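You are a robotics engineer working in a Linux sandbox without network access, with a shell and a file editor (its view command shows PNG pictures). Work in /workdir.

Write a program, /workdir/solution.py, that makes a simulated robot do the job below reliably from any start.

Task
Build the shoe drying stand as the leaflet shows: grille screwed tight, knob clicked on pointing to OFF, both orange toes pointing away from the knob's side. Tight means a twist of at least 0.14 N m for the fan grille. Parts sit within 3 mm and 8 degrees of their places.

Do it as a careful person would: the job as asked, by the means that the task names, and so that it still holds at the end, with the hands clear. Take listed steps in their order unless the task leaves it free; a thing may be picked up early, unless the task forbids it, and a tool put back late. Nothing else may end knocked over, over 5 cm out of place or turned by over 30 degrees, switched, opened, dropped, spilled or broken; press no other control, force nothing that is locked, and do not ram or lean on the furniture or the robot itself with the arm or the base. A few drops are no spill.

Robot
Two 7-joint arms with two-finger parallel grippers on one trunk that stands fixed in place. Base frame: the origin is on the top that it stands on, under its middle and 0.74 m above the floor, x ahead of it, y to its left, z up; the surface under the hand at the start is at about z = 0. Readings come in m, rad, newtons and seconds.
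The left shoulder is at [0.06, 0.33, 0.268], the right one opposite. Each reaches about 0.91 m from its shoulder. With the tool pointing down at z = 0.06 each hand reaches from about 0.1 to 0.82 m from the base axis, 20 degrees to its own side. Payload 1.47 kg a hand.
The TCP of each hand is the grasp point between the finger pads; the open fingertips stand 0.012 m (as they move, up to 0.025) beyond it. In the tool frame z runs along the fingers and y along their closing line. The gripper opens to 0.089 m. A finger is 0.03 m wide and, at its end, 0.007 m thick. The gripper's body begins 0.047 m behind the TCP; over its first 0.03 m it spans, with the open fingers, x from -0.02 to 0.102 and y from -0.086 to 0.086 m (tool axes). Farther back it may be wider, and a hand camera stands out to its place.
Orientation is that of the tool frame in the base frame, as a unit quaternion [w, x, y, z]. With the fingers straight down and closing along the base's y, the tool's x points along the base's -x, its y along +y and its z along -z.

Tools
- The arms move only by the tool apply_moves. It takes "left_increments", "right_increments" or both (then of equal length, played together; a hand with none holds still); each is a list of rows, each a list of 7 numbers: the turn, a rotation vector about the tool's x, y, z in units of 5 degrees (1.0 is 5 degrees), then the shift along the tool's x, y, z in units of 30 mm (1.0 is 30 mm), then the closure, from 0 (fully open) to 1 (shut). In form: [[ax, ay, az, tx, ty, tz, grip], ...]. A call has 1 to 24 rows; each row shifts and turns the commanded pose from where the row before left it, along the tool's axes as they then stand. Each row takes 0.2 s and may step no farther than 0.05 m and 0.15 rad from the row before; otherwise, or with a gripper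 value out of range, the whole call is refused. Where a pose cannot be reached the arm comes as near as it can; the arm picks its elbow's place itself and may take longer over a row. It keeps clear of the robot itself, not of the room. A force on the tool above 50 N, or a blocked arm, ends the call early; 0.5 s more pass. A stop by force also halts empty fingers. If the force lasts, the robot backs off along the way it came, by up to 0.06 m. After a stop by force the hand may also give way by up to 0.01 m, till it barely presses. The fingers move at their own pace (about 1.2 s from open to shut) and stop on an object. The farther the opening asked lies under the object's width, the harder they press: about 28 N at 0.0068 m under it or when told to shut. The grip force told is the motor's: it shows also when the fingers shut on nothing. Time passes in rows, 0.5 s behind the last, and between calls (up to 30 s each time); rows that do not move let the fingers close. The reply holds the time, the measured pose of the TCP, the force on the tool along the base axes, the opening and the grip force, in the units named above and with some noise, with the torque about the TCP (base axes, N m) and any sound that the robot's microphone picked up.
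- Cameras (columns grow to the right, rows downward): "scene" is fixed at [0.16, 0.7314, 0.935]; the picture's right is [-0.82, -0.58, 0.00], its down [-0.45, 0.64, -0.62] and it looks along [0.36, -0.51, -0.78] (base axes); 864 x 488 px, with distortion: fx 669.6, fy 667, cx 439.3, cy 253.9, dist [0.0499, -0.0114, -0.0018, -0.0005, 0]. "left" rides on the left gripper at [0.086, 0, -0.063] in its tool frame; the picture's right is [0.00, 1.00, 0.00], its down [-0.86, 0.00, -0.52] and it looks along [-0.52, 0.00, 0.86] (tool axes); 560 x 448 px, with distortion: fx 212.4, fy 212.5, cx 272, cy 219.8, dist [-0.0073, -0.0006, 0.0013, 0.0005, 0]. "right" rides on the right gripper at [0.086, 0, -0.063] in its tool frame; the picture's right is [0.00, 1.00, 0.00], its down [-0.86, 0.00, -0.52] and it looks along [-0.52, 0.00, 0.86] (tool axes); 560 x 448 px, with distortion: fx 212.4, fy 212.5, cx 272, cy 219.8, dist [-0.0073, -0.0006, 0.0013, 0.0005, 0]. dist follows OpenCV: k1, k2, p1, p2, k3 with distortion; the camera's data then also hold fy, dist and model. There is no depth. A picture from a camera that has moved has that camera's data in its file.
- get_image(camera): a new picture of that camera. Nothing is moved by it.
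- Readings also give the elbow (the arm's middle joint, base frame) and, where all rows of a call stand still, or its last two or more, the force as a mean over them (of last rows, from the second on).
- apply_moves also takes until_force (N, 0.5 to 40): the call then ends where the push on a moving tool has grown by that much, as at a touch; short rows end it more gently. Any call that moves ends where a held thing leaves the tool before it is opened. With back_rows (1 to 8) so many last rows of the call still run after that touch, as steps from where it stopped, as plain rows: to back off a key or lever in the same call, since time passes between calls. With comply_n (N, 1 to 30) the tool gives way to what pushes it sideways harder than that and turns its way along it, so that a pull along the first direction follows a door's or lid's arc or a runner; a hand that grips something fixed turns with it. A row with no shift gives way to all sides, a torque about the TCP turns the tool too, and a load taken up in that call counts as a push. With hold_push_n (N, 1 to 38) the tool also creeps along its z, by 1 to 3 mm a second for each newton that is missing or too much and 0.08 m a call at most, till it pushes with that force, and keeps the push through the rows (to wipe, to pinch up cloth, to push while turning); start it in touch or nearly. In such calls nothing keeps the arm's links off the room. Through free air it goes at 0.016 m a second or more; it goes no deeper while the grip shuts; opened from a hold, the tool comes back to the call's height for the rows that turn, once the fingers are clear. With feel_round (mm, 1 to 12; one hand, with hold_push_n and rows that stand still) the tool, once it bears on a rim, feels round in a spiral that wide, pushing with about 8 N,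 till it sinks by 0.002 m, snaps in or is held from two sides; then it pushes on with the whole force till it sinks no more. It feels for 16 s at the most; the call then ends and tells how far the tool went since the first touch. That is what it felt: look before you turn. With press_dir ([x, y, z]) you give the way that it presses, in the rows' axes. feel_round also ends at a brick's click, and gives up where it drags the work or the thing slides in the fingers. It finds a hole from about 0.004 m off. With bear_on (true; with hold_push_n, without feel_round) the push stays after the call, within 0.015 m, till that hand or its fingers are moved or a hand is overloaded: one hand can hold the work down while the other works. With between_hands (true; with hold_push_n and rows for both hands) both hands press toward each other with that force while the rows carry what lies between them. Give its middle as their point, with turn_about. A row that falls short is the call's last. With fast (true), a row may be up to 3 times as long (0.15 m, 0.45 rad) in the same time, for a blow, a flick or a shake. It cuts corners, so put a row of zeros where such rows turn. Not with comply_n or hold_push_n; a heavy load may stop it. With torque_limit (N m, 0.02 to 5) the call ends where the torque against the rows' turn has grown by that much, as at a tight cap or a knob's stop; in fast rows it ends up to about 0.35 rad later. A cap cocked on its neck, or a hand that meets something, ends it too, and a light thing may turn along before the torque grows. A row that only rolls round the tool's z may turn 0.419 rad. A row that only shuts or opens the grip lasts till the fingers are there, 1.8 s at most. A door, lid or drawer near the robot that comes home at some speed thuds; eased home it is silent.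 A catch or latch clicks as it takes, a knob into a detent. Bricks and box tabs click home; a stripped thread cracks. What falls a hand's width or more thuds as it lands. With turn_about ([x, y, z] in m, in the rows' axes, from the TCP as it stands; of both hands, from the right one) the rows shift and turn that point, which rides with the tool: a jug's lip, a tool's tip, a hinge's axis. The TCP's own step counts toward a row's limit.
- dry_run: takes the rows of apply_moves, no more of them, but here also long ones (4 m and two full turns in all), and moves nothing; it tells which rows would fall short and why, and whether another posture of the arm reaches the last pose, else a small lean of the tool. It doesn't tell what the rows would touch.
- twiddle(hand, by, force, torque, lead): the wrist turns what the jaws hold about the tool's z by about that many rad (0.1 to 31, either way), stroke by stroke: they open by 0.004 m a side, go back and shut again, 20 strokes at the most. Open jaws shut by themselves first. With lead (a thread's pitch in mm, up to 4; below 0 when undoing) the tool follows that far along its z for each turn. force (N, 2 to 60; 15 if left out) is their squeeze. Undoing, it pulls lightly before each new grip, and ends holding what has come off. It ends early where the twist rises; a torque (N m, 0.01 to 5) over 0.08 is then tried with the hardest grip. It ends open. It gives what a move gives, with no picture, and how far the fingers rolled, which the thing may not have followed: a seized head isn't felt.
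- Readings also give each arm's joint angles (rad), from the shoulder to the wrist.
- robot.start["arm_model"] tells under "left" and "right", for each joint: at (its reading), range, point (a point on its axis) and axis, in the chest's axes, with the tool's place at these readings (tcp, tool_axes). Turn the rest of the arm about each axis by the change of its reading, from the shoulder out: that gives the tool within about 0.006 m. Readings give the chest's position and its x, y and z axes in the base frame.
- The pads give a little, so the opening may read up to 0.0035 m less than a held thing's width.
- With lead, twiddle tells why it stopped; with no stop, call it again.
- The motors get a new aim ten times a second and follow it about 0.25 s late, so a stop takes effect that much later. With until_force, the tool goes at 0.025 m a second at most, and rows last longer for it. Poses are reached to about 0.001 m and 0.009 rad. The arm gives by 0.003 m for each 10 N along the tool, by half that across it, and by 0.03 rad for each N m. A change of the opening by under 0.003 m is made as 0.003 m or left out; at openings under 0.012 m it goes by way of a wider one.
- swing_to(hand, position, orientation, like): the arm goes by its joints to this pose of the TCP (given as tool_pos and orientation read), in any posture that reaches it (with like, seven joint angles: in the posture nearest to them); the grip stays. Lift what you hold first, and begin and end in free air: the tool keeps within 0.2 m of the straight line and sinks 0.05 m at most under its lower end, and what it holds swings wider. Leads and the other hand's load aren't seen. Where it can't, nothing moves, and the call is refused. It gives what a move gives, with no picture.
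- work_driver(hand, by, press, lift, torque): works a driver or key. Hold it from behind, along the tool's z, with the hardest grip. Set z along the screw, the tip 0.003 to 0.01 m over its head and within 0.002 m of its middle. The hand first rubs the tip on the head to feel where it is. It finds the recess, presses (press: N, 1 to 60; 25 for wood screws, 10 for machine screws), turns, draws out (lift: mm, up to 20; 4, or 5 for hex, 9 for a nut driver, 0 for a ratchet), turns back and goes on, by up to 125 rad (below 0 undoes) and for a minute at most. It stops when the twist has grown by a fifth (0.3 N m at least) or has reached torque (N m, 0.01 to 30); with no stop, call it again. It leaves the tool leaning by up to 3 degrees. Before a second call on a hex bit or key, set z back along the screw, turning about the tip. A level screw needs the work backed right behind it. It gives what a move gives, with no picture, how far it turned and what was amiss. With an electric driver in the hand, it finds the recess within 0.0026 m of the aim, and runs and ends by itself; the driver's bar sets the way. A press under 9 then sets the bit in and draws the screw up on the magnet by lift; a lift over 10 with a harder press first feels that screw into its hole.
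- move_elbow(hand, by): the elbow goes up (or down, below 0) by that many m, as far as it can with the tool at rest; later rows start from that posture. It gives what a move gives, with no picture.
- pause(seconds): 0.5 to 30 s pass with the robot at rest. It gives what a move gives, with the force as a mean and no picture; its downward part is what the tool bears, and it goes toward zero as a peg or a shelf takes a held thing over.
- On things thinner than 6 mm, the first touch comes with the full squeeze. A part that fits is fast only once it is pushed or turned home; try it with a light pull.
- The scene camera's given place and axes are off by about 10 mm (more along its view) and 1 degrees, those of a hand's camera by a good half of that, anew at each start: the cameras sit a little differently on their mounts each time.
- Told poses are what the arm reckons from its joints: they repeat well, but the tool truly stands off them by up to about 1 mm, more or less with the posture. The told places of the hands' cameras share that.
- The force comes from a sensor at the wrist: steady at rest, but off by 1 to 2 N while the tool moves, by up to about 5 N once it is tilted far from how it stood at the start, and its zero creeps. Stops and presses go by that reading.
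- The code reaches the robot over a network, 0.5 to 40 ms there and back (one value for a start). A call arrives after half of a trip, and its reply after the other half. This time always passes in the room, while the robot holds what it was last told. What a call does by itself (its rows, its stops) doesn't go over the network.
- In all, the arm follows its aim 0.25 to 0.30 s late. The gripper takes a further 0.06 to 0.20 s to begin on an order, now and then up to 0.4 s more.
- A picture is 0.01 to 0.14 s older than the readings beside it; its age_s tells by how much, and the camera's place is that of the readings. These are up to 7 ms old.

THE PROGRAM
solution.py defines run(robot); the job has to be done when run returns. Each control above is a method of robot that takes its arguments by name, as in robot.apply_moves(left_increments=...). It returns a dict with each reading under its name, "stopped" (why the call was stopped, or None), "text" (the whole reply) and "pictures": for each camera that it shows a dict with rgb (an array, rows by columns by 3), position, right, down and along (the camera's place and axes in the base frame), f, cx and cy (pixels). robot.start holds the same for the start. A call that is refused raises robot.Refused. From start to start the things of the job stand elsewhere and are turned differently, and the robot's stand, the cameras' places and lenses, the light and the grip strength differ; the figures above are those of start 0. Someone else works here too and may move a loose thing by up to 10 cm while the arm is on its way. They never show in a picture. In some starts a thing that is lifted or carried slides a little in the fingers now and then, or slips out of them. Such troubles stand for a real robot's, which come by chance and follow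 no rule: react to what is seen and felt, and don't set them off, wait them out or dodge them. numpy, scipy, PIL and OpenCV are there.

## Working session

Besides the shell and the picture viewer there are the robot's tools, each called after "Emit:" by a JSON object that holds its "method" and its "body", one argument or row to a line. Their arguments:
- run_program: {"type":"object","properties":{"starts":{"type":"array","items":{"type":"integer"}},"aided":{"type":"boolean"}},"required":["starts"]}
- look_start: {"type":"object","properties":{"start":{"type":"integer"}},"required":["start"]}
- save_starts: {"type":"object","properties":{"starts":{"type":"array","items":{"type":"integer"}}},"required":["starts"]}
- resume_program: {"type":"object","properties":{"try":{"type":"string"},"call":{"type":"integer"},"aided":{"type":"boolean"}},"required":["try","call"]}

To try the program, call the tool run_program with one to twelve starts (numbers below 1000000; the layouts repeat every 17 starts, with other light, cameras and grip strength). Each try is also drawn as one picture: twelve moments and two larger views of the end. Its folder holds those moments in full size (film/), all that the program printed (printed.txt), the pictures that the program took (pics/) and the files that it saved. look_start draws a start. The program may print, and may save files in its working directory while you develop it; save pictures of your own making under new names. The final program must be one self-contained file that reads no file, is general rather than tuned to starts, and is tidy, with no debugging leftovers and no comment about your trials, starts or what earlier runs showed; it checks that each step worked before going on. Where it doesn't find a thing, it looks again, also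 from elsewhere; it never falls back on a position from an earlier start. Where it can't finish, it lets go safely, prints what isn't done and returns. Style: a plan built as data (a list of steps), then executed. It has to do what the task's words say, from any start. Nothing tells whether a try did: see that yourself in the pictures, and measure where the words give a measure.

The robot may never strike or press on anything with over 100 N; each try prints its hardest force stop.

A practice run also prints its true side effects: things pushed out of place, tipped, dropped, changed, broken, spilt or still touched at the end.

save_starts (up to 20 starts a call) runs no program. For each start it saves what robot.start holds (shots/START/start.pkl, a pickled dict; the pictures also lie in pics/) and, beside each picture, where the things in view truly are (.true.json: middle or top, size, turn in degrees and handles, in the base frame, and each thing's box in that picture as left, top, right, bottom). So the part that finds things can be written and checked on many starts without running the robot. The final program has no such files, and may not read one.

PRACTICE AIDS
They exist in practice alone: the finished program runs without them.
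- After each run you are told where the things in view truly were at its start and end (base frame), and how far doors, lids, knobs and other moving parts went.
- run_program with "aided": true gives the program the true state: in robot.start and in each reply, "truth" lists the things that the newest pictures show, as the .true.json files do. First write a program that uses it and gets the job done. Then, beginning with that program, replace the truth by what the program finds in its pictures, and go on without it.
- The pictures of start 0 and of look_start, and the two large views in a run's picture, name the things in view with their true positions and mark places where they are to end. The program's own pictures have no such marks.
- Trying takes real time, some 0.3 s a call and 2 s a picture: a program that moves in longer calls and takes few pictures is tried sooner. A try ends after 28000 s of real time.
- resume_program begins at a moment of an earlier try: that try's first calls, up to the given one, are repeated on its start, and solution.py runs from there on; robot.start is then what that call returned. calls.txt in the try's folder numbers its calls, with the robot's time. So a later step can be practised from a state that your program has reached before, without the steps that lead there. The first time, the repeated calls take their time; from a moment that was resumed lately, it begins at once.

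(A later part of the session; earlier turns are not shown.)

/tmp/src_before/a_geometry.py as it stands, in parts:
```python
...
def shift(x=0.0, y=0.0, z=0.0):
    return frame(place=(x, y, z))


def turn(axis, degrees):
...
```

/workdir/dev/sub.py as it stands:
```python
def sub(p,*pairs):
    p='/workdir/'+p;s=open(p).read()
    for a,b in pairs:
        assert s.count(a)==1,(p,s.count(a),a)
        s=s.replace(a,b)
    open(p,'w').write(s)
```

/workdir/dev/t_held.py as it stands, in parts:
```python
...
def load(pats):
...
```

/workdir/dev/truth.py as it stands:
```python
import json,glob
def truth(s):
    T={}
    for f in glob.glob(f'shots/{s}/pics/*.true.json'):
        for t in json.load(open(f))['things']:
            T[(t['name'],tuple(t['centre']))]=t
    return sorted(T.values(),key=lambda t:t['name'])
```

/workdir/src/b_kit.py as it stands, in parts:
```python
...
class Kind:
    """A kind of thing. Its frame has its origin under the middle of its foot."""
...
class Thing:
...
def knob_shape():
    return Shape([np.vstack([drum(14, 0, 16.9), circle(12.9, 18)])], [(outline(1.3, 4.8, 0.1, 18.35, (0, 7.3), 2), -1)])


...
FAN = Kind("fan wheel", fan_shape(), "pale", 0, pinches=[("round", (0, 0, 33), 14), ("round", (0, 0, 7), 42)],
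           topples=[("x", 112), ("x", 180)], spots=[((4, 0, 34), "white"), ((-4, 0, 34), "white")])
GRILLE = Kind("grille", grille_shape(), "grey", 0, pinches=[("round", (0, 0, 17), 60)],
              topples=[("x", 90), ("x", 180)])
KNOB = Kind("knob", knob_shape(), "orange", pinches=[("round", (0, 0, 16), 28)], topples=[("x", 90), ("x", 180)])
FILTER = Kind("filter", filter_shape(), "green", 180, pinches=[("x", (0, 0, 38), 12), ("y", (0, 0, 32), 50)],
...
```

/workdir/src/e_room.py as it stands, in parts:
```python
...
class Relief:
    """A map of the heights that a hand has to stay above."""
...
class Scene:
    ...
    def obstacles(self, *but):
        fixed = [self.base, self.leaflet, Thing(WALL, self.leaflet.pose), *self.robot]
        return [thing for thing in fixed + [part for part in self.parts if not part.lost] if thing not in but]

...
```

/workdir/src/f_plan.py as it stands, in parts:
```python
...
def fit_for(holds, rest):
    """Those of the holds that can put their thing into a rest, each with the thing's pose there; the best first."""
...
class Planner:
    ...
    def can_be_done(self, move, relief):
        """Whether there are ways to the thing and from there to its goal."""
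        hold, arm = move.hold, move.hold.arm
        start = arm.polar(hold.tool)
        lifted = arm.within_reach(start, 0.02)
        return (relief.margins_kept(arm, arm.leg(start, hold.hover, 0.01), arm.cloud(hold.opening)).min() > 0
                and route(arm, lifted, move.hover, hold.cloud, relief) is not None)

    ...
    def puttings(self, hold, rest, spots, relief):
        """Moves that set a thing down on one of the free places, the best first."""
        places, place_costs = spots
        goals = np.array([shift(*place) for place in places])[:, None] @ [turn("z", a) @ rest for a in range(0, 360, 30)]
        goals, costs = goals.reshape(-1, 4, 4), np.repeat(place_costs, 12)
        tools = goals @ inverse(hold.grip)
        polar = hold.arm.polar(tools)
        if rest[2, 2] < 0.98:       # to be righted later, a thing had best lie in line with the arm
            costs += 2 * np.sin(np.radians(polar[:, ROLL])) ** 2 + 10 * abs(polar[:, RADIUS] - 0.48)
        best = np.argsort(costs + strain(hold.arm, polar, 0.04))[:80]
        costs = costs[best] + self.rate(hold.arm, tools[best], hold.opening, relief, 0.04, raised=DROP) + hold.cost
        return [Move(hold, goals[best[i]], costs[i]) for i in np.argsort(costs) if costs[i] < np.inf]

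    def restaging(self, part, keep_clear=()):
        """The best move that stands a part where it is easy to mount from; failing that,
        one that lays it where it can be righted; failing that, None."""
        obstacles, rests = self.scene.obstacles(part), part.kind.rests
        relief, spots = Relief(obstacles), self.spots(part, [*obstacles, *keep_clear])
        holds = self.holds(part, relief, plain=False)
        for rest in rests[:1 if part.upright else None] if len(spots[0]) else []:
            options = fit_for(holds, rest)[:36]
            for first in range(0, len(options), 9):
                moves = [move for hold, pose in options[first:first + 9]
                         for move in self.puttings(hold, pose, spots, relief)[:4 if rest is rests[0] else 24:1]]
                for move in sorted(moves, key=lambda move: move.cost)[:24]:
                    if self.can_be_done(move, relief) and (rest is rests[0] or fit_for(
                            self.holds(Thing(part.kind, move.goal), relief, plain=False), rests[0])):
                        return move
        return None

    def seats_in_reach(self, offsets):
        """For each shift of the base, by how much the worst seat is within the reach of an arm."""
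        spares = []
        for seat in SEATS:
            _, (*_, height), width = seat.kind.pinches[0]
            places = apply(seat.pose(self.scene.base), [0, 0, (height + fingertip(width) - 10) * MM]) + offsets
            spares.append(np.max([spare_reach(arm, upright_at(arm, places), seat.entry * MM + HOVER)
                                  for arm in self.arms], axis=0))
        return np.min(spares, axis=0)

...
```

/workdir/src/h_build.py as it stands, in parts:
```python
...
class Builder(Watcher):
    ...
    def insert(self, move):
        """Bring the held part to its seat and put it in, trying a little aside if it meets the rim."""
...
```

```bash
cd /workdir && cat src/h_build.py
```

```text
# ---------------------------------------------------------------- the work

IN_FINGERS = np.array([0.0005, 0, 0.01, 0, 0.3, 0])
ASIDE = [(0, 0), (-1.5, 0), (1.5, 0), (0, 1.5), (0, -1.5), (-3, 0), (3, 0)]      # mm, across the tool
TIGHT = 0.22            # N m, with a margin over what the task asks


class Builder(Watcher):
    """The steps of the job. Each does only what is still missing, so that it can be run again after trouble."""

    def __init__(self, robot):
        super().__init__(robot)
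        self.planner = Planner(self.arms, self.scene)

    def lower(self, arm, tool):
        """Go down to a pose on which nothing should be touched."""
        arm.follow(arm.leg(arm.here, arm.polar(tool), 0.01), until_force=6)

    def rise(self, arm, height):
        arm.follow(arm.leg(arm.here, arm.within_reach(arm.here, height), 0.02))

    def rehearse(self, hold, move):
        """Make sure by a dry run that the arm gets to the hold, and on to the end of the move."""
        arm, legs, start = hold.arm, [], hold.arm.here
        for stage, load in [(hold, None), (move, hold)][:2 if move else 1]:
            with self.planner.trying(arm, stage.tool):
                legs += [*self.way(arm, start, stage.hover, load), arm.polar(stage.tool)[None]]
                if not arm.could_follow(legs):
                    raise Trouble(f"the {arm.hand} arm would be in the robot's own way")
            start = arm.within_reach(arm.polar(stage.tool), 0.02)

    def approach(self, hold, opening):
        """Look at a thing from just above; give the pose in which to take it."""
        arm, thing, planned = hold.arm, hold.thing, hold.thing.pose
        self.suspect = thing.middle
        self.steer(arm, hold.hover)
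        arm.set_opening(opening)
        self.review_near(hold.tool[:3, 3], self.look(arm))
        if thing.upright and not thing.kind.period:
            tool = shift(*(thing.pose - planned)[:3, 3]) @ hold.tool
        else:
            tool = thing.pose @ inverse(planned) @ hold.tool
        if gap(tool, hold.tool)[0] > 0.008:
            raise Trouble(f"the {thing.kind.name} has moved")
        return tool

    def take(self, hold, move=None):
        """Grip a thing and see how it sits between the fingers."""
        arm, thing = hold.arm, hold.thing
        self.make_room_for(arm)
        self.rehearse(hold, move)
        tool = self.approach(hold, hold.opening)
        with self.planner.trying(arm, tool):
            self.lower(arm, tool)
            arm.set_opening(0)
            if abs(arm.opening - hold.width) > 0.004:
                arm.set_opening(hold.opening)
                raise Trouble(f"the fingers did not shut rightly on the {thing.kind.name}")
        self.hold = hold
        if thing.upright and thing is not self.scene.base:
            squared = inverse(thing.pose) @ arm.pose @ hold.grip
            round_pinch = thing.kind.pinches[0][0] == "round"
            thing.pose = thing.pose @ shift(*squared[:2, 3]) @ turn("z", 0 if round_pinch else heading(squared))
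            expected = thing.pose
            fit([thing], [self.look(arm)], self.scene.known(thing), (5, 3, 2),
                doubt=np.array([0.002, 0.002, 0, 0, 0, 0.1 * (thing.kind is KNOB)]))
            thing.pose = blend(expected, thing.pose, 0.5)
            hold.grip = inverse(arm.pose) @ thing.pose

    def regauge(self, view):
        """See whether the held part has slid in the fingers."""
        hold, arm, part = self.hold, self.hold.arm, self.hold.thing
        part.pose = arm.pose @ hold.grip
        trials = [Thing(part.kind, shift(z=-depth) @ part.pose) for depth in (0, 0.01, 0.02, 0.03)]
        for trial in trials:
            fit([trial], [view], [], (12, 9, 6, 4, 3, 2), pivot=arm.pose @ shift(z=0.014),
                doubt=IN_FINGERS + [0, 0, 0, 0, 0, 0.4 * (part.kind is KNOB)])
        slid = max(trials, key=lambda trial: support(trial, [view], [])[0] - 4 * gap(trial.pose, part.pose)[0])
        before, after = (view.project(apply(thing.pose, part.kind.shape.points))[0] for thing in (part, slid))
        gain = support(slid, [view], [])[0] - support(part, [view], [])[0]
        if np.linalg.norm(after - before, axis=1).mean() > 1.5 and gain > 0.1:
            part.pose, hold.grip = slid.pose, inverse(arm.pose) @ slid.pose

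    def carry(self, move):
        """Bring the held part over its goal, and look at both."""
        hold, arm = self.hold, self.hold.arm
        self.rise(arm, 0.02)
        self.steer(arm, move.hover)
        if abs(arm.opening - hold.width) > 0.004:
            raise Trouble(f"the {hold.thing.kind.name} slipped out")
        view = self.look(arm)
        self.regauge(view)
        self.review_near(move.goal[:3, 3], view)
        return view

    def let_go(self, opening):
        arm, part = self.hold.arm, self.hold.thing
        part.pose = arm.pose @ self.hold.grip
        arm.set_opening(opening)
        self.hold, self.suspect = None, part.middle
        self.rise(arm, part.top - apply(arm.pose, arm.cloud(opening))[:, 2].min() + HOVER)

    def set_down(self, move):
        """Stand the held part on the table."""
        arm, part = self.hold.arm, self.hold.thing
        self.carry(move)
        if not arm.go(shift(z=0.008) @ move.tool, 0.01, until_force=6)["stopped"]:
            arm.go(shift(z=-0.004) @ move.tool, 0.002, until_force=3)
        self.let_go(self.hold.opening)
        part.pose = shift(*(part.pose - move.goal)[:2, 3]) @ move.goal
        self.review_near(part.middle, self.look(arm))
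        self.suspect = None

    def restage(self, part, keep_clear=()):
        """Bring a part to a better place; if it is hemmed in, then a neighbour."""
        room = Thing(ROOM_TO_WORK, shift(*part.middle[:2]))
        distances = {other: np.linalg.norm((other.middle - part.middle)[:2]) for other in self.scene.loose}
        for candidate in sorted((other for other in distances if distances[other] < 0.18), key=distances.get):
            move = self.planner.restaging(candidate, keep_clear if candidate is part else [*keep_clear, room])
            if move:
                self.take(move.hold, move)
                return self.set_down(move)
        raise Trouble(f"there is no way to take the {part.kind.name}")

    def sink(self, arm, tool, seat):
        """Lower the held part into its seat and push it down; tell whether it went in."""
        def height():
            return (arm.pose - tool)[2, 3] / MM

        def on_rim():
            return height() > seat.entry - 3

        for above in (12, 4):
            self.lower(arm, shift(z=(seat.entry + above) * MM) @ tool)
        arm.go(shift(z=(seat.proud - 1) * MM) @ tool, 0.002, until_force=6)
        if seat is not GRILLE_SEAT:
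            if on_rim():
                arm.push(12, 8)
            if on_rim() and not seat.on:
                arm.stand(3, hold_push_n=14, feel_round=4)
            for force in (14, 21):
                if not on_rim() and (force == 14 or height() > seat.proud + 1.5):
                    arm.push(force, 7 + round(max(height(), 0) / 1.5))
        if height() < max(seat.proud + 4, seat.entry - 6):
            return True
        self.rise(arm, (seat.entry + 15 - height()) * MM)
        return False

    def insert(self, move):
        """Bring the held part to its seat and put it in, trying a little aside if it meets the rim."""
        arm, part, seat, scene = self.hold.arm, self.hold.thing, move.seat, self.scene
        in_base = inverse(scene.base.pose) @ move.goal
        view = self.carry(move)
        move.goal = scene.base.pose @ in_base
        if seat.on:
            below = scene.seated[seat.on]
            below.pose = seat.on.pose(scene.base)
            fit([below], [view], scene.known(below), (4, 3, 2), doubt=np.array([0.001, 0.001, 0, 0, 0, 0]))
            move.goal[:2, 3] = below.pose[:2, 3]
        for each in self.arms:
            each.sounds = ""
        with self.planner.trying(arm, move.tool):
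            if not any(self.sink(arm, move.tool @ shift(x * MM, y * MM), seat) for x, y in ASIDE):
                raise Trouble(f"the {seat.name} does not go in")
        self.let_go(self.hold.width + (0.006 if seat is FAN_SEAT else 0.012))
        view = self.look(arm)
        self.review([scene.base], [view])
        height = self.gauge(part, seat, [view]) / MM
        if seat.proud + 2.5 < height < seat.entry - 4:
            height = self.press(part, seat) / MM
        if height > seat.proud + 4:
            raise Trouble(f"the {seat.name} does not sit rightly")
        scene.seated[seat], self.suspect = part, None

    def hold_from_above(self, part):
        for hold in self.planner.holds(part, Relief(self.scene.obstacles(part)), plain=True):
            return hold
        raise Trouble(f"there is no way to get at the {part.kind.name}")

    def press(self, part, seat):
        """Press a part down with the shut fingertips, ever harder; tell by how much it then stands too high."""
        hold = self.hold_from_above(part)
        arm = hold.arm
        self.make_room_for(arm)
        self.approach(hold, 0)
        touch = frame(hold.tool[:3, :3], [*part.pose[:2, 3], part.top + fingertip(0) * MM])
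        self.lower(arm, shift(z=0.008) @ touch)
        arm.go(shift(z=-0.004) @ touch, 0.002, until_force=4)
        for force in (22, 30, 38):
            if "snap" not in arm.sounds:
                arm.stand(14, hold_push_n=force, comply_n=4)
        arm.go(shift(z=2 * HOVER) @ arm.pose)
        arm.set_opening(hold.opening)
        return self.gauge(part, seat, [self.look(arm)])

    @contextlib.contextmanager
    def gripping(self, part):
        """Hold a part that stays in its seat."""
        hold = self.hold_from_above(part)
        self.take(hold)
        try:
            yield hold.arm
        finally:
            self.hold = None
            hold.arm.set_opening(hold.opening)
        self.rise(hold.arm, 0.04)

    def confirm(self, seat, height):
        """A seated part that was gauged has to be mounted anew if it is no longer in."""
        self.suspect = None
        if height > (seat.proud + 5) * MM:
            self.suspect = self.scene.seated[seat].middle
            self.scene.unseat(seat)
            raise Trouble(f"the {seat.name} does not sit rightly")

    # The steps

    def free_hands(self):
        """After trouble, set down what is still held."""
        if self.hold is None:
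            return
        hold, arm, thing = self.hold, self.hold.arm, self.hold.thing
        if thing is self.scene.base or abs(arm.opening - hold.width) > 0.004:
            arm.set_opening(hold.opening)
            self.hold, thing.lost, self.suspect = None, True, arm.pose[:3, 3]
            return
        thing.pose = arm.pose @ hold.grip
        hold.tool = arm.pose
        obstacles = self.scene.obstacles(thing)
        spots = self.planner.spots(thing, obstacles)
        for rest in thing.kind.rests:
            for _, pose in fit_for([hold], rest):
                for move in self.planner.puttings(hold, pose, spots, Relief(obstacles)):
                    return self.set_down(move)
        raise Trouble(f"there is no place for the {thing.kind.name}")

    def draw_base_near(self):
        base = self.scene.base
        for _ in range(20):
            if GRILLE_SEAT in self.scene.seated or self.planner.seats_in_reach(np.zeros((1, 3)))[0] > 0.008:
                return
            offset, in_lane = self.planner.lane()
            if in_lane:
                self.restage(in_lane[0], [Thing(BASE, shift(*offset * share) @ base.pose) for share in (0.5, 1)])
                continue
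            length = np.linalg.norm(offset)
            move = self.planner.dragging(offset * min(length + 0.008, 0.1) / length)
            if move is None:
                raise Trouble("there is no way to draw the base near")
            self.drag(move)
        raise Trouble("the base is not within reach")

    def drag(self, move):
        arm, base = move.hold.arm, self.scene.base
        offset = (move.goal - base.pose)[:3, 3]
        self.take(move.hold)
        arm.go(shift(*offset) @ arm.pose, 0.006, until_force=35)
        self.scene.move(base, shift(*((arm.pose @ move.hold.grip) - base.pose)[:2, 3]) @ base.pose)
        arm.set_opening(FULL_OPENING)
        self.hold = None
        self.rise(arm, 0.1)
        view = self.look(arm)
        self.scene.move(base, settle(base, [view], self.scene.known(base))[0].pose)
        self.review_near(base.middle, view)
        self.suspect = None

    def lay_out(self):
        """Fetch the parts that will be hard to get at once the stand has grown."""
        scene = self.scene
        for part in [] if scene.seated else scene.loose:
            seats = [seat for seat in SEATS if seat.kind is part.kind]
            built = [Thing(seat.kind, seat.pose(scene.base)) for seat in SEATS[:SEATS.index(seats[-1])]]
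            move = self.planner.mounting(part, seats[-1:], scene.obstacles(*scene.loose) + built) or (
                self.planner.mounting(part, seats[:-1], scene.obstacles(*scene.loose) + [
                    thing for thing in built if thing.kind is not part.kind]))
            if move is None or move.hold.cost > 1.5:
                self.restage(part)

    def mount(self, *seats):
        for _ in range(6 * len(seats)):
            waiting = [seat for seat in seats if seat not in self.scene.seated]
            if not waiting:
                return
            parts = [part for part in self.scene.loose if part.kind is waiting[0].kind]
            moves = [self.planner.mounting(part, waiting, self.scene.obstacles(part)) for part in parts]
            if any(moves):
                move = min(filter(None, moves), key=lambda move: move.cost)
                self.take(move.hold, move)
                self.insert(move)
            else:
                self.restage(parts[0])
        raise Trouble(f"the {seats[0].name} can't be brought to its seat")

    def screw_tight(self, seat):
        if seat in self.scene.fastened:
            return
        part = self.scene.seated[seat]
        with self.gripping(part) as arm:
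            arm.play([[0, 0, 2, 0, 0, 0, 1]] * 8, hold_push_n=6, comply_n=3, torque_limit=TIGHT)
            replies = (arm.command("twiddle", hand=arm.hand, by=15, force=20, torque=TIGHT, lead=3) for _ in range(2))
            tight = any("torque" in (reply["stopped"] or "") for reply in replies)
        height = self.gauge(part, seat, [self.look(arm)])
        self.confirm(seat, height)
        if not tight or height > 0.003:
            raise Trouble(f"the {seat.name} is not screwed down")
        self.scene.fastened.add(seat)

    def point_to_off(self, seat):
        part = self.scene.seated[seat]

        def error():
            return heading(inverse(seat.pose(self.scene.base)) @ part.pose)

        for _ in range(4):
            if abs(error()) < 3.5:
                return
            with self.gripping(part) as arm:
                arm.go(part.pose @ turn("z", -error()) @ inverse(part.pose) @ arm.pose, torque_limit=0.3)
                part.pose = part.pose @ turn("z", -error())
            self.confirm(seat, self.gauge(part, seat, [self.look(arm)]))
        raise Trouble(f"the {seat.name} does not point to OFF")

    def click_home(self, seat):
        def clicked():
            return seat in self.scene.fastened or any("snap" in arm.sounds for arm in self.arms)

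        if not clicked():
            self.confirm(seat, self.press(self.scene.seated[seat], seat))
        if not clicked():
            raise Trouble(f"the {seat.name} has not clicked home")
        self.scene.fastened.add(seat)

    def inspect(self):
        """Look at the stand from all round to see that what is only plugged in is still there."""
        scene = self.scene
        views = self.look_at(scene.base.middle, height=0.3)
        self.review([scene.base], views)
        for seat in SEATS[SEATS.index(FILTER_SEAT):]:
            self.confirm(seat, self.gauge(scene.seated[seat], seat, views))

    def stand_clear(self):
        for arm in self.arms:
            self.park(arm)

    def withdraw(self):
        """Give up: set down what is held, if need be right below, and take the hands away."""
        with contextlib.suppress(*self.troubles):
            self.free_hands()
        with contextlib.suppress(*self.troubles):
            if self.hold:
                arm = self.hold.arm
                arm.go(shift(z=-arm.pose[2, 3]) @ arm.pose, until_force=3)
                self.let_go(self.hold.opening)
        for arm in self.arms:
            with contextlib.suppress(*self.troubles):
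                self.park(arm)


@dataclass
class Step:
    aim: str
    action: callable
    seats: list = ()


PLAN = [
    Step("have both hands free", Builder.free_hands),
    Step("find the base and all parts", Builder.take_stock),
    Step("have the base within reach", Builder.draw_base_near),
    Step("lay out the parts that are hard to get at", Builder.lay_out),
    Step("put the fan wheel on its pin", Builder.mount, [FAN_SEAT]),
    Step("set the grille on the housing", Builder.mount, [GRILLE_SEAT]),
    Step("screw the grille tight", Builder.screw_tight, [GRILLE_SEAT]),
    Step("set the knob on its shaft", Builder.mount, [KNOB_SEAT]),
    Step("point the knob to OFF", Builder.point_to_off, [KNOB_SEAT]),
    Step("click the knob on", Builder.click_home, [KNOB_SEAT]),
    Step("see that the knob still points to OFF", Builder.point_to_off, [KNOB_SEAT]),
    Step("put the filter in its slot", Builder.mount, [FILTER_SEAT]),
    Step("put the long ducts on the base", Builder.mount, REAR_SEATS + FRONT_SEATS),
    Step("put the short ducts on the rear long ducts", Builder.mount, SHORT_SEATS),
    Step("put the nozzles on the short ducts, toes away from the knob's side", Builder.mount, NOZZLE_SEATS),
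    Step("put the paddles on the front long ducts", Builder.mount, PADDLE_SEATS),
    Step("check the stand", Builder.inspect),
    Step("take the hands away", Builder.stand_clear),
]
TRIES_PER_STEP = 8


def run(robot):
    builder, setbacks, number = Builder(robot), collections.Counter(), 0
    while number < len(PLAN):
        step = PLAN[number]
        try:
            step.action(builder, *step.seats)
            number += 1
        except builder.troubles as trouble:
            print(f"Trouble at '{step.aim}': {trouble}")
            progress = number, len(builder.scene.seated)
            setbacks[progress] += 1
            if setbacks[progress] >= TRIES_PER_STEP:
                builder.withdraw()
                print("Not done:", "; ".join(step.aim for step in PLAN[number:]))
                return
            number = 0
    print("The stand is built.")
```

```bash
cd /workdir && cat dev/tail.py dev/t_plan.py dev/t_topple.py dev/lib.py dev/build.sh; ls runs | tail -20
```

```text
import pickle as _pk, time as _time, traceback as _tb
_run = run
_T = []
def _tr(*a): _T.append(' '.join(str(x) for x in a))
_NAMES={'base':'drying stand base','long duct':'long air duct','short duct':'short air duct','nozzle':'shoe nozzle','paddle':'glove paddle','filter':'odor filter','knob':'timer knob','grille':'fan grille','fan wheel':'fan wheel'}
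class _Rec:
    def __init__(s, robot): s.r=robot; s.start=robot.start; s.Refused=robot.Refused; s.log=[]; s.truth=[]; s.pics=0
    def strip(s,r):
        r=dict(r); r['pictures']={c:{k:v for k,v in p.items() if k!='rgb'} for c,p in r.get('pictures',{}).items()}; return r
    def __getattr__(s, name):
        f=getattr(s.r,name)
        def call(**kw):
            try: r=f(**kw)
            except s.r.Refused as e: s.log.append((name,kw,str(e))); _tr('  REFUSED',name,e); raise
            s.log.append((name,kw,s.strip(r)))
            if name=='get_image': s.truth=r.get('truth',[]); s.pics+=1
            h=kw.get('hand') or ('left' if 'left_increments' in kw else 'right')
            opts={k:v for k,v in kw.items() if not k.endswith('increments') and k not in('hand','position','orientation','like')}
            extra=[l[:130].replace('the force on the tool changed by as much as was asked; the commanded pose now','force').split(' lies ')[0].split('hand): ')[-1].replace('tool went since the first touch','went').split('; the comm')[0] for l in r['text'].split('\n') if l and not l.startswith(('clock','left_','right_','chest','truth','left joints','right joints','every row','hardest press','stops so far'))]
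            if name=='dry_run':
                if extra: _tr('    dry',*extra[:1])
            elif name!='get_image' and (extra or set(opts)-{'until_force'}) and (extra or opts.get('hold_push_n')!=1):
                _tr(f"    #{len(s.log)} {h[0]} {opts} z={r[h+'_tool_pos'][2]} F={r[h+'_ft_force']} M={r[h+'_torque']} w={r[h+'_opening']}",*extra)
            return r
        return call
def _err(th):
    c=[t for t in _rec.truth if t['name']==_NAMES.get(th.kind.name)]
    if not c: return ''
    P=apply(th.pose,np.vstack(th.kind.shape.solids)); L=np.vstack(th.kind.shape.solids); m=apply(th.pose,(L.min(0)+L.max(0))/2)
    t=min(c,key=lambda t:np.linalg.norm(np.array(t['centre'])-m))
    return f"err={((m-t['centre'])*1000).round(1)} yaw={round(wrap(heading(th.pose)-t['yaw'],th.kind.period),1) if th.kind.period else 0} tilt={t.get('tilt')}"
def _hook(cls,name,before=None,after=None):
    f=getattr(cls,name)
    def g(s,*a,**k):
        if before: before(s,*a)
        r=f(s,*a,**k)
        if after: after(s,r,*a)
        return r
    setattr(cls,name,g)
_support=support
def support(thing,views,blockers):
    r=_support(thing,views,blockers); import sys
    c=sys._getframe(1).f_code.co_name; c=sys._getframe(2).f_code.co_name if c=='<listcomp>' else c
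    if c=='review' and (r[0]>.36 or r[1]<50 or thing.pose[2,3]>.04): pass
    elif c in('review','carry') : _tr(f"      {c} {thing.kind.name} p{_rec.pics} n{len(views)} {r[0]:.2f}/{r[1]}",_err(thing))
    return r
_hook(Builder,'take',lambda s,h,*a:_tr(f"TAKE #{len(_rec.log)} t={h.arm.readings['clock']} {h.thing.kind.name} {h.arm.hand} {h.arm.polar(h.tool).round(2)} cost {h.cost:.1f}"),lambda s,r,h,*a:_tr('    held',f"p{_rec.pics} w={h.arm.opening}",_err(h.thing),'grip',(h.grip[:3,3]*1000).round(1)))
_hook(Builder,'regauge',lambda s,v:_G.append(s.hold.grip),lambda s,r,v:_tr(f"    regauge p{_rec.pics} sup={_support(s.hold.thing,[v],[])[0]:.2f}",'SLID %s'%np.round(to_step(s.hold.grip@inverse(_G[-1]))*[1e3,1e3,1e3,57,57,57],1) if s.hold.grip is not _G[-1] else '',_err(s.hold.thing)))
_G=[]
_hook(Builder,'insert',lambda s,m:_tr(f"  INSERT {m.seat.name} {m.hold.arm.polar(m.tool).round(2)} home z={m.tool[2,3]:.4f}"))
_hook(Builder,'set_down',lambda s,m:_tr(f"  SETDOWN {m.hold.arm.polar(m.tool).round(2)}"))
_hook(Watcher,'gauge',None,lambda s,r,p,seat,v:_tr(f"    gauge {seat.name} p{_rec.pics} {r*1000:.1f} sup={_support(p,v,s.scene.known(p))[0]:.2f}",_err(p)))
_hook(Watcher,'look_at',lambda s,p,*a:_tr('LOOK AT',np.round(p,2)))
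_hook(Arm,'swing',lambda s,p:_tr('  SWING',s.hand,s.joints),lambda s,r,p:_tr('     ->',s.joints,s.here.round(2)))
_hook(Builder,'press',lambda s,p,seat:_tr('  PRESS',seat.name))
_hook(Watcher,'survey',lambda s:_tr('SURVEY'))
_init=Trouble.__init__
def _i(s,*a): _tr('!!! TROUBLE',f'#{len(_rec.log)} p{_rec.pics}',*a); _init(s,*a)
Trouble.__init__=_i
_B=[]
_hook(Builder,'__init__',lambda s,r:_B.append(s))
def _check(robot):
    T=robot.get_image(camera='scene')['truth']; b=[t for t in T if t['name']==_NAMES['base']][0]
    B=shift(*b['centre'][:2])@turn('z',b['yaw']); out=[]; worst=0; wy=0
    for seat in SEATS:
        L=np.vstack(seat.kind.shape.solids); m=np.array(seat.place)*MM+(L.min(0)+L.max(0))/2
        c=[t for t in T if t['name']==_NAMES[seat.kind.name]]
        if not c: out.append(seat.name+' unseen'); continue
        t=min(c,key=lambda t:np.linalg.norm(apply(inverse(B),t['centre'])-m)); e=(apply(inverse(B),t['centre'])-m)*1000
        y=wrap(t['yaw']-b['yaw'],seat.kind.period) if seat.kind.period else 0
        worst=max(worst,np.linalg.norm(e)); wy=max(wy,abs(y),t.get('tilt') or 0)
        if np.linalg.norm(e)>2.2 or abs(y)>3 or (t.get('tilt') or 0)>2: out.append(f"{seat.name} {e.round(1)} yaw {y:.0f} tilt {t.get('tilt')}")
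    print(f'CHECK worst {worst:.1f} mm {wy:.0f} deg',*out,sep='; ')
def run(robot):
    global _rec
    np.set_printoptions(suppress=True,linewidth=200)
    _rec=_Rec(robot); t=_time.process_time()
    try: _run(_rec)
    except Exception: print(_tb.format_exc()[-900:]); _tr(_tb.format_exc())
    finally:
        if 'truth' in robot.start: _check(robot)
        for l in [l for n,k,r in _rec.log if isinstance(r,dict) for l in r['text'].split('\n') if 'hardest press' in l][-1:]: print(l)
        _el=[r[h+'_elbow'][2] for n,k,r in _rec.log if isinstance(r,dict) for h in HANDS if h+'_elbow' in r]
        print(f'elbow {min(_el):.2f} t={[r["clock"] for n,k,r in _rec.log if isinstance(r,dict) and "clock" in r][-1]:.0f}',end=' ')
        print(f'cpu {_time.process_time()-t:.0f}s calls {len(_rec.log)} pics {_rec.pics}')
        _pk.dump((_rec.strip(robot.start),_rec.log),open('rec.pkl','wb')); _pk.dump({a.hand:(c.correction,c.table_colour) for a,c in _B[0].cameras.items()},open('cams.pkl','wb')); open('trace.txt','w').write('\n'.join(_T)+'\n')
exec(open('/workdir/dev/lib.py').read())
room=pickle.load(open('dev/room.pkl','rb'))
class R: pass
class Fake(Builder):
    def take(s,h,m=None): s.h=h
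    def note(s,tag,m):
        a=m.hold.arm;p=a.polar(m.hold.tool);q=a.polar(m.tool)
        s.log.append(f"{tag} {m.hold.thing.kind.name:10s} {a.hand[0]} {m.hold.cost:.1f}/{m.cost:.1f} from {p.round(2)} to {q.round(2)} open {m.hold.opening:.3f}");s.costs.append(m.cost if tag=='mount' else 0)
    def set_down(s,m): s.note('RESTAGE',m);m.hold.thing.pose=m.goal
    def insert(s,m): s.note('mount',m);m.hold.thing.pose=m.goal;s.scene.seated[m.seat]=m.hold.thing
    def drag(s,m): s.note('DRAG',m);s.scene.move(s.scene.base,m.goal)
def setup(s):
    T=true_things(s);r=R();r.start=start_of(s);b=Fake(r);sc=b.scene;b.log=[];b.costs=[]
    sc.base=T[0];sc.parts=T[1:];sc.leaflet=Thing(LEAFLET,room[s]['leaflet']);sc.table=room[s]['mask'];return b
if __name__=='__main__':
  for s in [int(a) for a in sys.argv[1:]] or range(17,34):
    b=setup(s);t=time.time()
    try:
        for st in PLAN:
            if st.action in(Builder.draw_base_near,Builder.lay_out,Builder.mount): st.action(b,*st.seats)
    except Trouble as e: print('TROUBLE',e)
    print('== layout',s-17,f'{time.time()-t:.1f}s',len(b.scene.seated),'max mount cost',round(max(b.costs+[0]),1))
    for l in b.log:
        if len(sys.argv)>1 or not l.startswith('mount'): print('  ',l)
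exec(open('/workdir/dev/t_plan.py').read().split("if __name__")[0])
def case(seed):
    rng=np.random.default_rng(seed);s=17+seed%17;b=setup(s);sc=b.scene;b.draw_base_near();b.log=[]
    n=rng.integers(0,len(SEATS));seat=SEATS[n]
    for st in SEATS[:n]:
        p=[p for p in sc.loose if p.kind is st.kind][0];p.pose=st.pose(sc.base);sc.seated[st]=p
    part=[p for p in sc.loose if p.kind is seat.kind][0];k=part.kind;i=rng.integers(1,len(k.rests));a=part.middle;z=seat.pose(sc.base)[:3,3]
    for _ in range(200):
        at=a+(z-a)*rng.uniform(0,1)+rng.normal(0,.05,3);r=k.rests[i]
        t=Thing(k,shift(*at[:2])@turn('z',rng.uniform(0,360))@shift(*-apply(r,k.shape.middle)[:2])@r);P=apply(t.pose,k.shape.cloud)
        if (Relief(sc.obstacles(part)).heights[cell_of(P)][:,0]<.003).all() and sc.table[cell_of(t.middle)]: break
    part.pose=t.pose;return b,part,seat,i
if __name__=='__main__':
  res=collections.defaultdict(list)
  for seed in range(int(sys.argv[1]),int(sys.argv[2])):
    b,part,seat,i=case(seed);t=time.time();gapb=beside(b.scene.base.pose,apply(part.pose,part.kind.shape.points)).min();pos=part.middle
    try:
        for _ in range(6):
            if not part.upright: b.restage(part)
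        ok=part.upright
    except Trouble as e: ok=False
    res[part.kind.name,part.kind.topples[i-1]].append(len(b.log) if ok else 'X')
    if not ok or len(b.log)>2 or len(sys.argv)>3: print(seed,'ok' if ok else 'FAIL',part.kind.name,part.kind.topples[i-1],pos,f'gap {gapb:.3f} {time.time()-t:.0f}s',len(b.log),flush=True)
    if len(sys.argv)>3: print(*b.log,sep='\n')
  for k in sorted(res): print(k,*res[k])
import sys,glob,pickle,json,time,os;sys.path.insert(0,'/workdir/dev')
import u
from truth import truth
for _f in sorted(glob.glob('/workdir/src/*.py')): exec(compile(open(_f).read(),_f,'exec'))
np.set_printoptions(suppress=True,precision=2,linewidth=170)
KIND={'drying stand base':BASE,'long air duct':LONG_DUCT,'short air duct':SHORT_DUCT,'shoe nozzle':NOZZLE,'glove paddle':PADDLE,'odor filter':FILTER,'timer knob':KNOB,'fan grille':GRILLE,'fan wheel':FAN}
def true_things(s):
    return [Thing(KIND[t['name']],shift(*t['centre'][:2])@turn('z',t['yaw'])@shift(0,-0.0145 if t['name']=='shoe nozzle' else 0)) for t in truth(s%17)]
def start_of(s):
    d=glob.glob(f'/workdir/runs/01[012]_start{s}')[0];st=pickle.load(open(d+'/log.pkl','rb'))[0]['start']
    st['pictures']={h:json.load(open(d+f'/pics/000_{h}.json')) for h in HANDS};return st
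def load_survey(s,mounts=None):
    d=glob.glob(f'/workdir/runs/01[012]_start{s}')[0];L=pickle.load(open(d+'/log.pkl','rb'));st=start_of(s)
    fs=[f for f in sorted(glob.glob(d+'/pics/*.png')) if not f.split('/')[-1].startswith('000') and 'scene' not in f]
    C={h:Camera(mounts[h].copy() if mounts else np.eye(4)) for h in HANDS};V=[]
    for f,l in zip(fs,[l for l in L if l['tag']=='view']):
        V.append(View({**l['pic'],'rgb':cv2.imread(f)[:,:,::-1]},Arm(None,l['hand'],{**st,**l['read']}),C[l['hand']]))
    for c in C.values(): c.table_colour=np.median(np.vstack([v.rgb[:220:4,::4].reshape(-1,3) for v in V if v.camera is c]),0)
    return V
def draw(v,things,z=2,g=0.8):
    im=cv2.resize(u.gam(v.rgb.clip(0,255),g),None,fx=z,fy=z,interpolation=cv2.INTER_CUBIC)
    for t in things:
        o,w,p,_=v.evidence(t,things,3)
        for q,oo,ww in zip(v.project(p)[0],o,w): cv2.circle(im,tuple(int(x) for x in (q+.5)*z),1 if z>1 else 0,(0,255,0) if abs(oo)<1 and ww>.1 else (255,0,0),-1)
    return im
def perr(a,b):
    p=a.kind.period;return np.r_[(a.pose[:2,3]-b.pose[:2,3])*1000,wrap(heading(a.pose)-heading(b.pose),p) if p else 0]
class Run:
    def __init__(s,d):
        s.d=d=glob.glob(f'/workdir/runs/{d}*')[0];s.start,s.L=pickle.load(open(d+'/rec.pkl','rb'))
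        s.cams={h:Camera(*c) for h,c in pickle.load(open(d+'/cams.pkl','rb')).items()}
        s.files=[f for f in sorted(glob.glob(d+'/pics/*.png'),key=lambda f:int(f.split('/')[-1].split('_')[0])) if not f.split('/')[-1].startswith('000')]
        s.shots=[];rd=dict(s.start);pics=rd['pictures']
        for n,kw,r in s.L:
            if isinstance(r,str): continue
            rd={**rd,**r}
            if n=='get_image': s.shots.append((kw['camera'],r['pictures'][kw['camera']],{**rd,'pictures':pics},r.get('truth')))
    def arm(s,p):
        h,pic,rd,_=s.shots[p-1];a=Arm(None,h,dict(s.start));a.readings=rd;return a
    def view(s,p):
        h,pic,rd,_=s.shots[p-1]
        return View({**pic,'rgb':cv2.imread(s.files[p-1])[:,:,::-1]},s.arm(p),s.cams[h])
    def truth(s,p,kind=None): return [t for t in s.shots[p-1][3] if kind is None or KIND.get(t['name']) is kind]
    def things(s,p,kind=None):
        out=[]
        for t in s.truth(p,kind):
            k=KIND.get(t['name'])
            if k:
                L=np.vstack(k.shape.solids);out.append(Thing(k,shift(*t['centre'])@turn('z',t['yaw'])@shift(*-(L.min(0)+L.max(0))/2)))
        return out
def crop(v,t,r=40,z=6,others=(),g=.8):
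    c=v.project(t.middle)[0];x0,y0=np.clip(c.astype(int)-r,0,np.array(v.size)-2*r)
    im=cv2.resize(u.gam(v.rgb[y0:y0+2*r,x0:x0+2*r],g),None,fx=z,fy=z,interpolation=cv2.INTER_CUBIC)
    for q in v.project(v.contour(t,list(others),1.5)[0])[0]: cv2.circle(im,tuple(int(x) for x in (q-[x0,y0]+.5)*z),1,(0,255,0),-1)
    return im
def nearest(R,p,kind):
    a=R.arm(p);T=R.things(p,kind);return min(T,key=lambda t:np.linalg.norm((t.middle-a.pose[:3,3])*[1,1,.3])) if T else None
#!/bin/bash
cd /workdir
if [ "$1" = final ]; then cat src/*.py > solution.py; else cat src/*.py dev/tail.py $1 > solution.py; fi
python -m py_compile solution.py && rm -rf __pycache__ && wc -l solution.py
012_start27
012_start29
012_start30
012_start31
012_start32
012_start33
013_start0
014_start0
015_start0
016_start1
016_start2
016_start3
016_start4
017_start1
018_start1
018_start2
018_start3
018_start5
018_start6
018_start7
```

```bash
cd /workdir && sed -i 's/^class R: pass/class R: Refused=Exception/' dev/t_plan.py && (time python dev/t_topple.py 0 50 > /tmp/tp0.txt 2>&1 &  python dev/t_topple.py 50 100 > /tmp/tp1.txt 2>&1; wait); cat /tmp/tp0.txt /tmp/tp1.txt
```

```text
Traceback (most recent call last):
  File "/workdir/dev/t_topple.py", line 16, in <module>
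    b,part,seat,i=case(seed);t=time.time();gapb=beside(b.scene.base.pose,apply(part.pose,part.kind.shape.points)).min();pos=part.middle
                  ~~~~^^^^^^
  File "/workdir/dev/t_topple.py", line 3, in case
    rng=np.random.default_rng(seed);s=17+seed%17;b=setup(s);sc=b.scene;b.draw_base_near();b.log=[]
                                                   ~~~~~^^^
  File "<string>", line 14, in setup
KeyError: 'mask'
Traceback (most recent call last):
  File "/workdir/dev/t_topple.py", line 16, in <module>
    b,part,seat,i=case(seed);t=time.time();gapb=beside(b.scene.base.pose,apply(part.pose,part.kind.shape.points)).min();pos=part.middle
                  ~~~~^^^^^^
  File "/workdir/dev/t_topple.py", line 3, in case
    rng=np.random.default_rng(seed);s=17+seed%17;b=setup(s);sc=b.scene;b.draw_base_near();b.log=[]
                                                   ~~~~~^^^
  File "<string>", line 14, in setup
KeyError: 'mask'
real	0m0.588s
user	0m0.490s
sys	0m0.057s
```

```bash
cd /workdir && cat dev/t_find.py; python -c "
import pickle
r=pickle.load(open('dev/room.pkl','rb'));print(r.keys(),r[17].keys())"; ls dev; grep -l "room.pkl" dev/*.py
```

```text
exec(open('/workdir/dev/lib.py').read())
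out={};ims=[]
for s in range(17,34):
    T=true_things(s);t1=time.time();V=load_survey(s);A=((0.05,-.8),(1.1,.9))
    b=Thing(BASE,Volume(V,[],A,.008).likely_poses(BASE,np.eye(4),1)[0][1]);e0=perr(b,T[0])
    b=settle(b,V,[])[0];e1=perr(b,T[0])
    fit([b],V,[b],(12,10,8,6,4),calibrate=True);b,sc=settle(b,V,[]);known=[b];fit(known,V,known,(6,4,3,2.5),calibrate=True);t2=time.time()
    sc2=support(b,V,known)[0]
    known+=search(LEAFLET,1,[np.eye(4)],V,known,A);t3=time.time()
    for k,n in PARTS.items():
        f=search(k,n,k.rests[:1],V,known,((0.05,-.65),(1.05,.65)));known+=f
        if len(f)<n: print('missing',k.name)
    t4=time.time();P=[known[0]]+known[2:];fit(P,V,known,(3,2.5,2),calibrate=True)
    E=np.array([perr(t,min([o for o in T if o.kind is t.kind],key=lambda o:np.linalg.norm(perr(t,o)[:2]))) for t in P])
    print(s,np.diff([t1,t2,t3,t4,time.time()]).round(1),'base0',e0,e1,round(sc,2),round(sc2,2),len(known),'max',np.abs(E).max(0),P[np.abs(E[:,2]).argmax()].kind.name,'rms',np.sqrt((E[:,:2]**2).mean()).round(2),flush=True)
    lay=Volume(V,known,((-.1,-.9),(1.2,.9)),.01).layer(0,'table');ims.append(cv2.resize((lay[::-1,::-1]*255).astype(np.uint8),None,fx=2,fy=2)[...,None].repeat(3,2))
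    out[s]=dict(leaflet=known[1].pose,table=lay)
pickle.dump(out,open('dev/room.pkl','wb'));u.save('pics/m.jpg',u.grid(ims,5))
dict_keys([17, 18, 19, 20, 21, 22, 23, 24, 25, 26, 27, 28, 29, 30, 31, 32, 33]) dict_keys(['leaflet', 'table'])
ba.py
build.sh
cal0.npy
calls.py
data.py
dims.py
ex_base.py
ex_survey.py
layouts.py
lib.py
mkroom.py
models.py
mont.py
o.png
offs.py
offs2.py
p3.txt
par.json
ref.pkl
room.pkl
showfit.py
stats.py
sub.py
t.py
t_base3.py
t_base4.py
t_below.py
t_cal.py
t_cls.py
t_col.py
t_duct.py
t_duct2.py
t_duct3.py
t_find.py
t_held.py
t_knob.py
t_knob2.py
t_one.py
t_parts.py
t_parts3.py
t_plan.py
t_seat.py
t_seat2.py
t_seed.py
t_topple.py
tail.py
tr.sh
truth.py
u.py
dev/mkroom.py
dev/t_find.py
dev/t_plan.py
```

```bash
cd /workdir && cat dev/mkroom.py && sed -i "s#pickle.dump(out,open('dev/room.pkl','wb'));##" dev/t_find.py
```

```text
exec(open('/workdir/dev/lib.py').read())
room=pickle.load(open('dev/room.pkl','rb'));ref=pickle.load(open('dev/ref.pkl','rb'));ims=[]
for s in range(17,34):
    T=true_things(s);V=load_survey(s,ref[s][0]);st=start_of(s);arms=[Arm(None,h,st) for h in HANDS];sc=Scene(arms)
    sc.base=T[0];sc.parts=T[1:];sc.leaflet=Thing(LEAFLET,room[s]['leaflet']);sc.map_table(V);room[s]['mask']=sc.table
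    h=Relief(sc.obstacles()).heights[...,0];im=np.dstack([sc.table*150,sc.table*150,sc.table*150]).astype(np.uint8);im[h>.003]=(255,0,0);ims.append(cv2.resize(im[::-1,::-1].copy(),None,fx=.45,fy=.45))
    print(s,[(apply(inverse(a.pose),st['pictures'][a.hand]['position'])*1000).round() for a in arms],[a.here.round(2) for a in arms])
pickle.dump(room,open('dev/room.pkl','wb'));u.save('pics/m.jpg',u.grid(ims,5))
```

```bash
cd /workdir && python dev/mkroom.py >/dev/null && (time (python dev/t_topple.py 0 50 > /tmp/tp0.txt 2>&1 &  python dev/t_topple.py 50 100 > /tmp/tp1.txt 2>&1; wait)); cat /tmp/tp0.txt /tmp/tp1.txt
```

```text
Still running in the background as job /tmp/bash_jobs.1000/15ea2dc158c1 (pid 5409).
```

```bash
cd /workdir; ls /tmp/bash_jobs.1000/15ea2dc158c1; cat /tmp/bash_jobs.1000/15ea2dc158c1/stderr; cat /tmp/tp0.txt /tmp/tp1.txt; ps aux | grep t_topple | head
```

```text
pid
stderr
stdout
waiter
4 ok nozzle ('x', 180) [0.69 0.12 0.03] gap 0.112 37s 3
14 FAIL knob ('x', 180) [ 0.38 -0.05  0.01] gap 0.125 3s 1
23 FAIL fan wheel ('x', 180) [0.75 0.16 0.02] gap 0.053 245s 0
27 FAIL fan wheel ('x', 180) [0.45 0.1  0.02] gap 0.035 497s 1
57 FAIL fan wheel ('x', 180) [0.74 0.15 0.02] gap 0.046 234s 0
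60 ok knob ('x', 90) [ 0.39 -0.21  0.01] gap 0.061 2s 3
69 FAIL fan wheel ('x', 180) [ 0.77 -0.13  0.02] gap 0.107 246s 0
74 FAIL knob ('x', 180) [ 0.42 -0.1   0.01] gap 0.062 4s 1
agent     5444  0.0  0.0   4320  2656 ?        S    09:27   0:00 grep t_topple
```

```bash
cd /workdir && kill -- -$(cat /tmp/bash_jobs.1000/15ea2dc158c1/pid); pkill -f t_topple; timeout 100 python dev/t_topple.py 14 15 v; timeout 100 python dev/t_topple.py 74 75 v;  timeout 100 python dev/t_topple.py 60 61 v; timeout 100 python dev/t_topple.py 4 5 v
```

```text
14 FAIL knob ('x', 180) [ 0.38 -0.05  0.01] gap 0.125 4s 1
RESTAGE nozzle     r 0.0/0.5 from [ 0.41 31.03  0.05 -0.    0.   -1.03] to [  0.64  56.85   0.05  -0.     0.   -26.85] open 0.048
('knob', ('x', 180)) X
74 FAIL knob ('x', 180) [ 0.42 -0.1   0.01] gap 0.062 4s 1
RESTAGE nozzle     r 0.0/1.0 from [ 0.35 17.01  0.05 -0.    0.   -9.01] to [ 0.5  57.66  0.05 -0.   -0.   32.34] open 0.048
('knob', ('x', 180)) X
60 ok knob ('x', 90) [ 0.39 -0.21  0.01] gap 0.061 2s 3
RESTAGE filter     r 1.5/1.8 from [ 0.38 16.48  0.06 -0.   -0.   79.52] to [ 0.43 55.96  0.06 -0.   -0.    4.04] open 0.026
RESTAGE knob       l 0.3/1.8 from [  0.62 -58.25   0.03  -2.34  -9.72 -13.56] to [  0.46 -59.34   0.03  -0.12 -10.    -0.66] open 0.042
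RESTAGE knob       r 1.5/4.8 from [  0.35  48.96   0.03 -28.37   9.75  71.04] to [  0.46 -30.57   0.02   0.6  -60.     0.57] open 0.042
('knob', ('x', 90)) 3
4 ok nozzle ('x', 180) [0.69 0.12 0.03] gap 0.112 38s 3
RESTAGE paddle     l 0.1/0.3 from [  0.66 -12.42   0.07  -0.    -0.    64.42] to [  0.43 -24.8    0.07  -0.     0.    -5.2 ] open 0.030
RESTAGE nozzle     l 3.2/4.0 from [  0.65 -18.07   0.03 -26.68 -53.74 -26.4 ] to [  0.48 -52.65   0.03   3.84  29.75  -7.35] open 0.076
RESTAGE nozzle     r 1.9/3.5 from [  0.41  46.84   0.03 -28.71   8.69  73.16] to [  0.48  50.17   0.05  10.24 -59.12   9.83] open 0.076
('nozzle', ('x', 180)) 3
```

```bash
cd /workdir && cat dev/sub.py && python - <<'EOF'
import sys;sys.path.insert(0,'dev')
from sub import sub
s=open('src/f_plan.py').read()
a=s.index("        obstacles, rests = self.scene.obstacles(part), part.kind.rests\n")
b=s.index("    def seats_in_reach")
new='''        obstacles, (upright, *lying) = self.scene.obstacles(part), part.kind.rests
        relief, spots = Relief(obstacles), self.spots(part, [*obstacles, *keep_clear])
        holds = self.holds(part, relief, plain=False)

        def moves_to(rest):
            options = fit_for(holds, rest)[:36]
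            for first in range(0, len(options), 9):
                moves = [move for hold, pose in options[first:first + 9]
                         for move in self.puttings(hold, pose, spots, relief)[:4]]
                moves.sort(key=lambda move: move.cost)
                yield from (move for move in moves[:24] if self.can_be_done(move, relief))

        halfway = (move for rest in lying if not part.upright for move in itertools.islice(moves_to(rest), 8)
                   if fit_for(self.holds(Thing(part.kind, move.goal), relief, plain=False), upright))
        return next(itertools.chain(moves_to(upright), halfway), None)

'''
open('src/f_plan.py','w').write(s[:a]+new+s[b:])
sub('src/f_plan.py',('''        goals = np.array([shift(*place) for place in places])[:, None] @ [turn("z", a) @ rest for a in range(0, 360, 30)]
        goals, costs = goals.reshape(-1, 4, 4), np.repeat(place_costs, 12)
''','''        turns = [turn("z", angle) @ rest for angle in range(0, 360, 30)]
        goals = (np.reshape([shift(*place) for place in places], (-1, 1, 4, 4)) @ turns).reshape(-1, 4, 4)
        costs = np.repeat(place_costs, len(turns))
'''))
sub('src/b_kit.py',('topples=[("x", 112), ("x", 180)], spots','topples=[("x", 112)], spots'),
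('''KNOB = Kind("knob", knob_shape(), "orange", pinches=[("round", (0, 0, 16), 28)], topples=[("x", 90), ("x", 180)])''',
'''KNOB = Kind("knob", knob_shape(), "orange", pinches=[("round", (0, 0, 16), 28), ("round", (0, 0, 5), 28)],
            topples=[("x", 90), ("x", 180)])'''),
('''pinches=[("round", (0, 0, 17), 60)],
''','''pinches=[("round", (0, 0, 17), 60), ("round", (0, 0, 7), 60)],
'''))
EOF
(timeout 550 python dev/t_topple.py 0 50 > /tmp/tp0.txt 2>&1 &  timeout 550 python dev/t_topple.py 50 100 > /tmp/tp1.txt 2>&1; wait); cat /tmp/tp0.txt /tmp/tp1.txt
```

```text
def sub(p,*pairs):
    p='/workdir/'+p;s=open(p).read()
    for a,b in pairs:
        assert s.count(a)==1,(p,s.count(a),a)
        s=s.replace(a,b)
    open(p,'w').write(s)
4 ok nozzle ('x', 180) [0.69 0.12 0.03] gap 0.112 7s 3
10 FAIL nozzle ('x', 180) [0.65 0.34 0.03] gap 0.125 16s 1
11 ok grille ('x', 90) [0.25 0.03 0.03] gap 0.133 47s 3
23 FAIL fan wheel ('x', 112) [0.75 0.16 0.02] gap 0.048 2s 0
27 FAIL fan wheel ('x', 112) [0.45 0.1  0.02] gap 0.041 6s 1
34 FAIL fan wheel ('x', 112) [0.45 0.46 0.02] gap 0.222 8s 2
37 FAIL knob ('x', 180) [ 0.34 -0.08  0.01] gap 0.058 76s 3
38 FAIL filter ('y', 90) [ 0.33 -0.33  0.01] gap 0.093 4s 1
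49 FAIL fan wheel ('x', 112) [0.6  0.09 0.02] gap 0.016 5s 1
('fan wheel', ('x', 112)) X X X X
('filter', ('y', 90)) X
('grille', ('x', 90)) 3 1 2 2
('grille', ('x', 180)) 2 2
('knob', ('x', 180)) 2 X
('long duct', ('x', 90)) 2 1 2
('long duct', ('x', 180)) 2 2 2 2 2 2 2 2 2
('nozzle', ('x', -58.4)) 1
('nozzle', ('x', 92.4)) 1 2
('nozzle', ('x', 180)) 3 X 2
('nozzle', ('y', -90)) 1
('nozzle', ('y', 90)) 2
('paddle', ('x', 99.5)) 2 2 2
('paddle', ('x', 180)) 2 2
('paddle', ('y', 80.5)) 1 1 1 1 1 2
('short duct', ('x', 90)) 1 2 1
('short duct', ('x', 180)) 2 2 2
57 FAIL fan wheel ('x', 112) [0.74 0.15 0.02] gap 0.041 2s 0
60 ok knob ('x', 90) [ 0.39 -0.21  0.01] gap 0.061 2s 3
69 FAIL fan wheel ('x', 112) [ 0.77 -0.13  0.02] gap 0.110 2s 0
77 FAIL fan wheel ('x', 112) [ 0.43 -0.05  0.02] gap 0.003 5s 3
81 FAIL fan wheel ('x', 112) [0.58 0.24 0.02] gap 0.056 8s 2
85 FAIL short duct ('x', 90) [ 0.45 -0.15  0.02] gap 0.006 4s 2
94 FAIL fan wheel ('x', 112) [ 0.43 -0.03  0.02] gap 0.017 10s 2
('fan wheel', ('x', 112)) X X X X X
('grille', ('x', 180)) 2 2
('knob', ('x', 90)) 3 1
('knob', ('x', 180)) 2
('long duct', ('x', 90)) 2 2 1 2 2
('long duct', ('x', 180)) 2 2 2 2 2 2 2 2 2
('nozzle', ('x', -58.4)) 1
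('nozzle', ('x', 92.4)) 1 2
('nozzle', ('x', 128.5)) 2 2
('nozzle', ('x', 180)) 2
('nozzle', ('y', -90)) 1
('nozzle', ('y', 90)) 1 2 2
('paddle', ('x', 99.5)) 2
('paddle', ('x', 180)) 2 2 2 2 2
('paddle', ('y', 80.5)) 1 1 2 1
('short duct', ('x', 90)) 2 2 X 2
('short duct', ('x', 180)) 2 2
```

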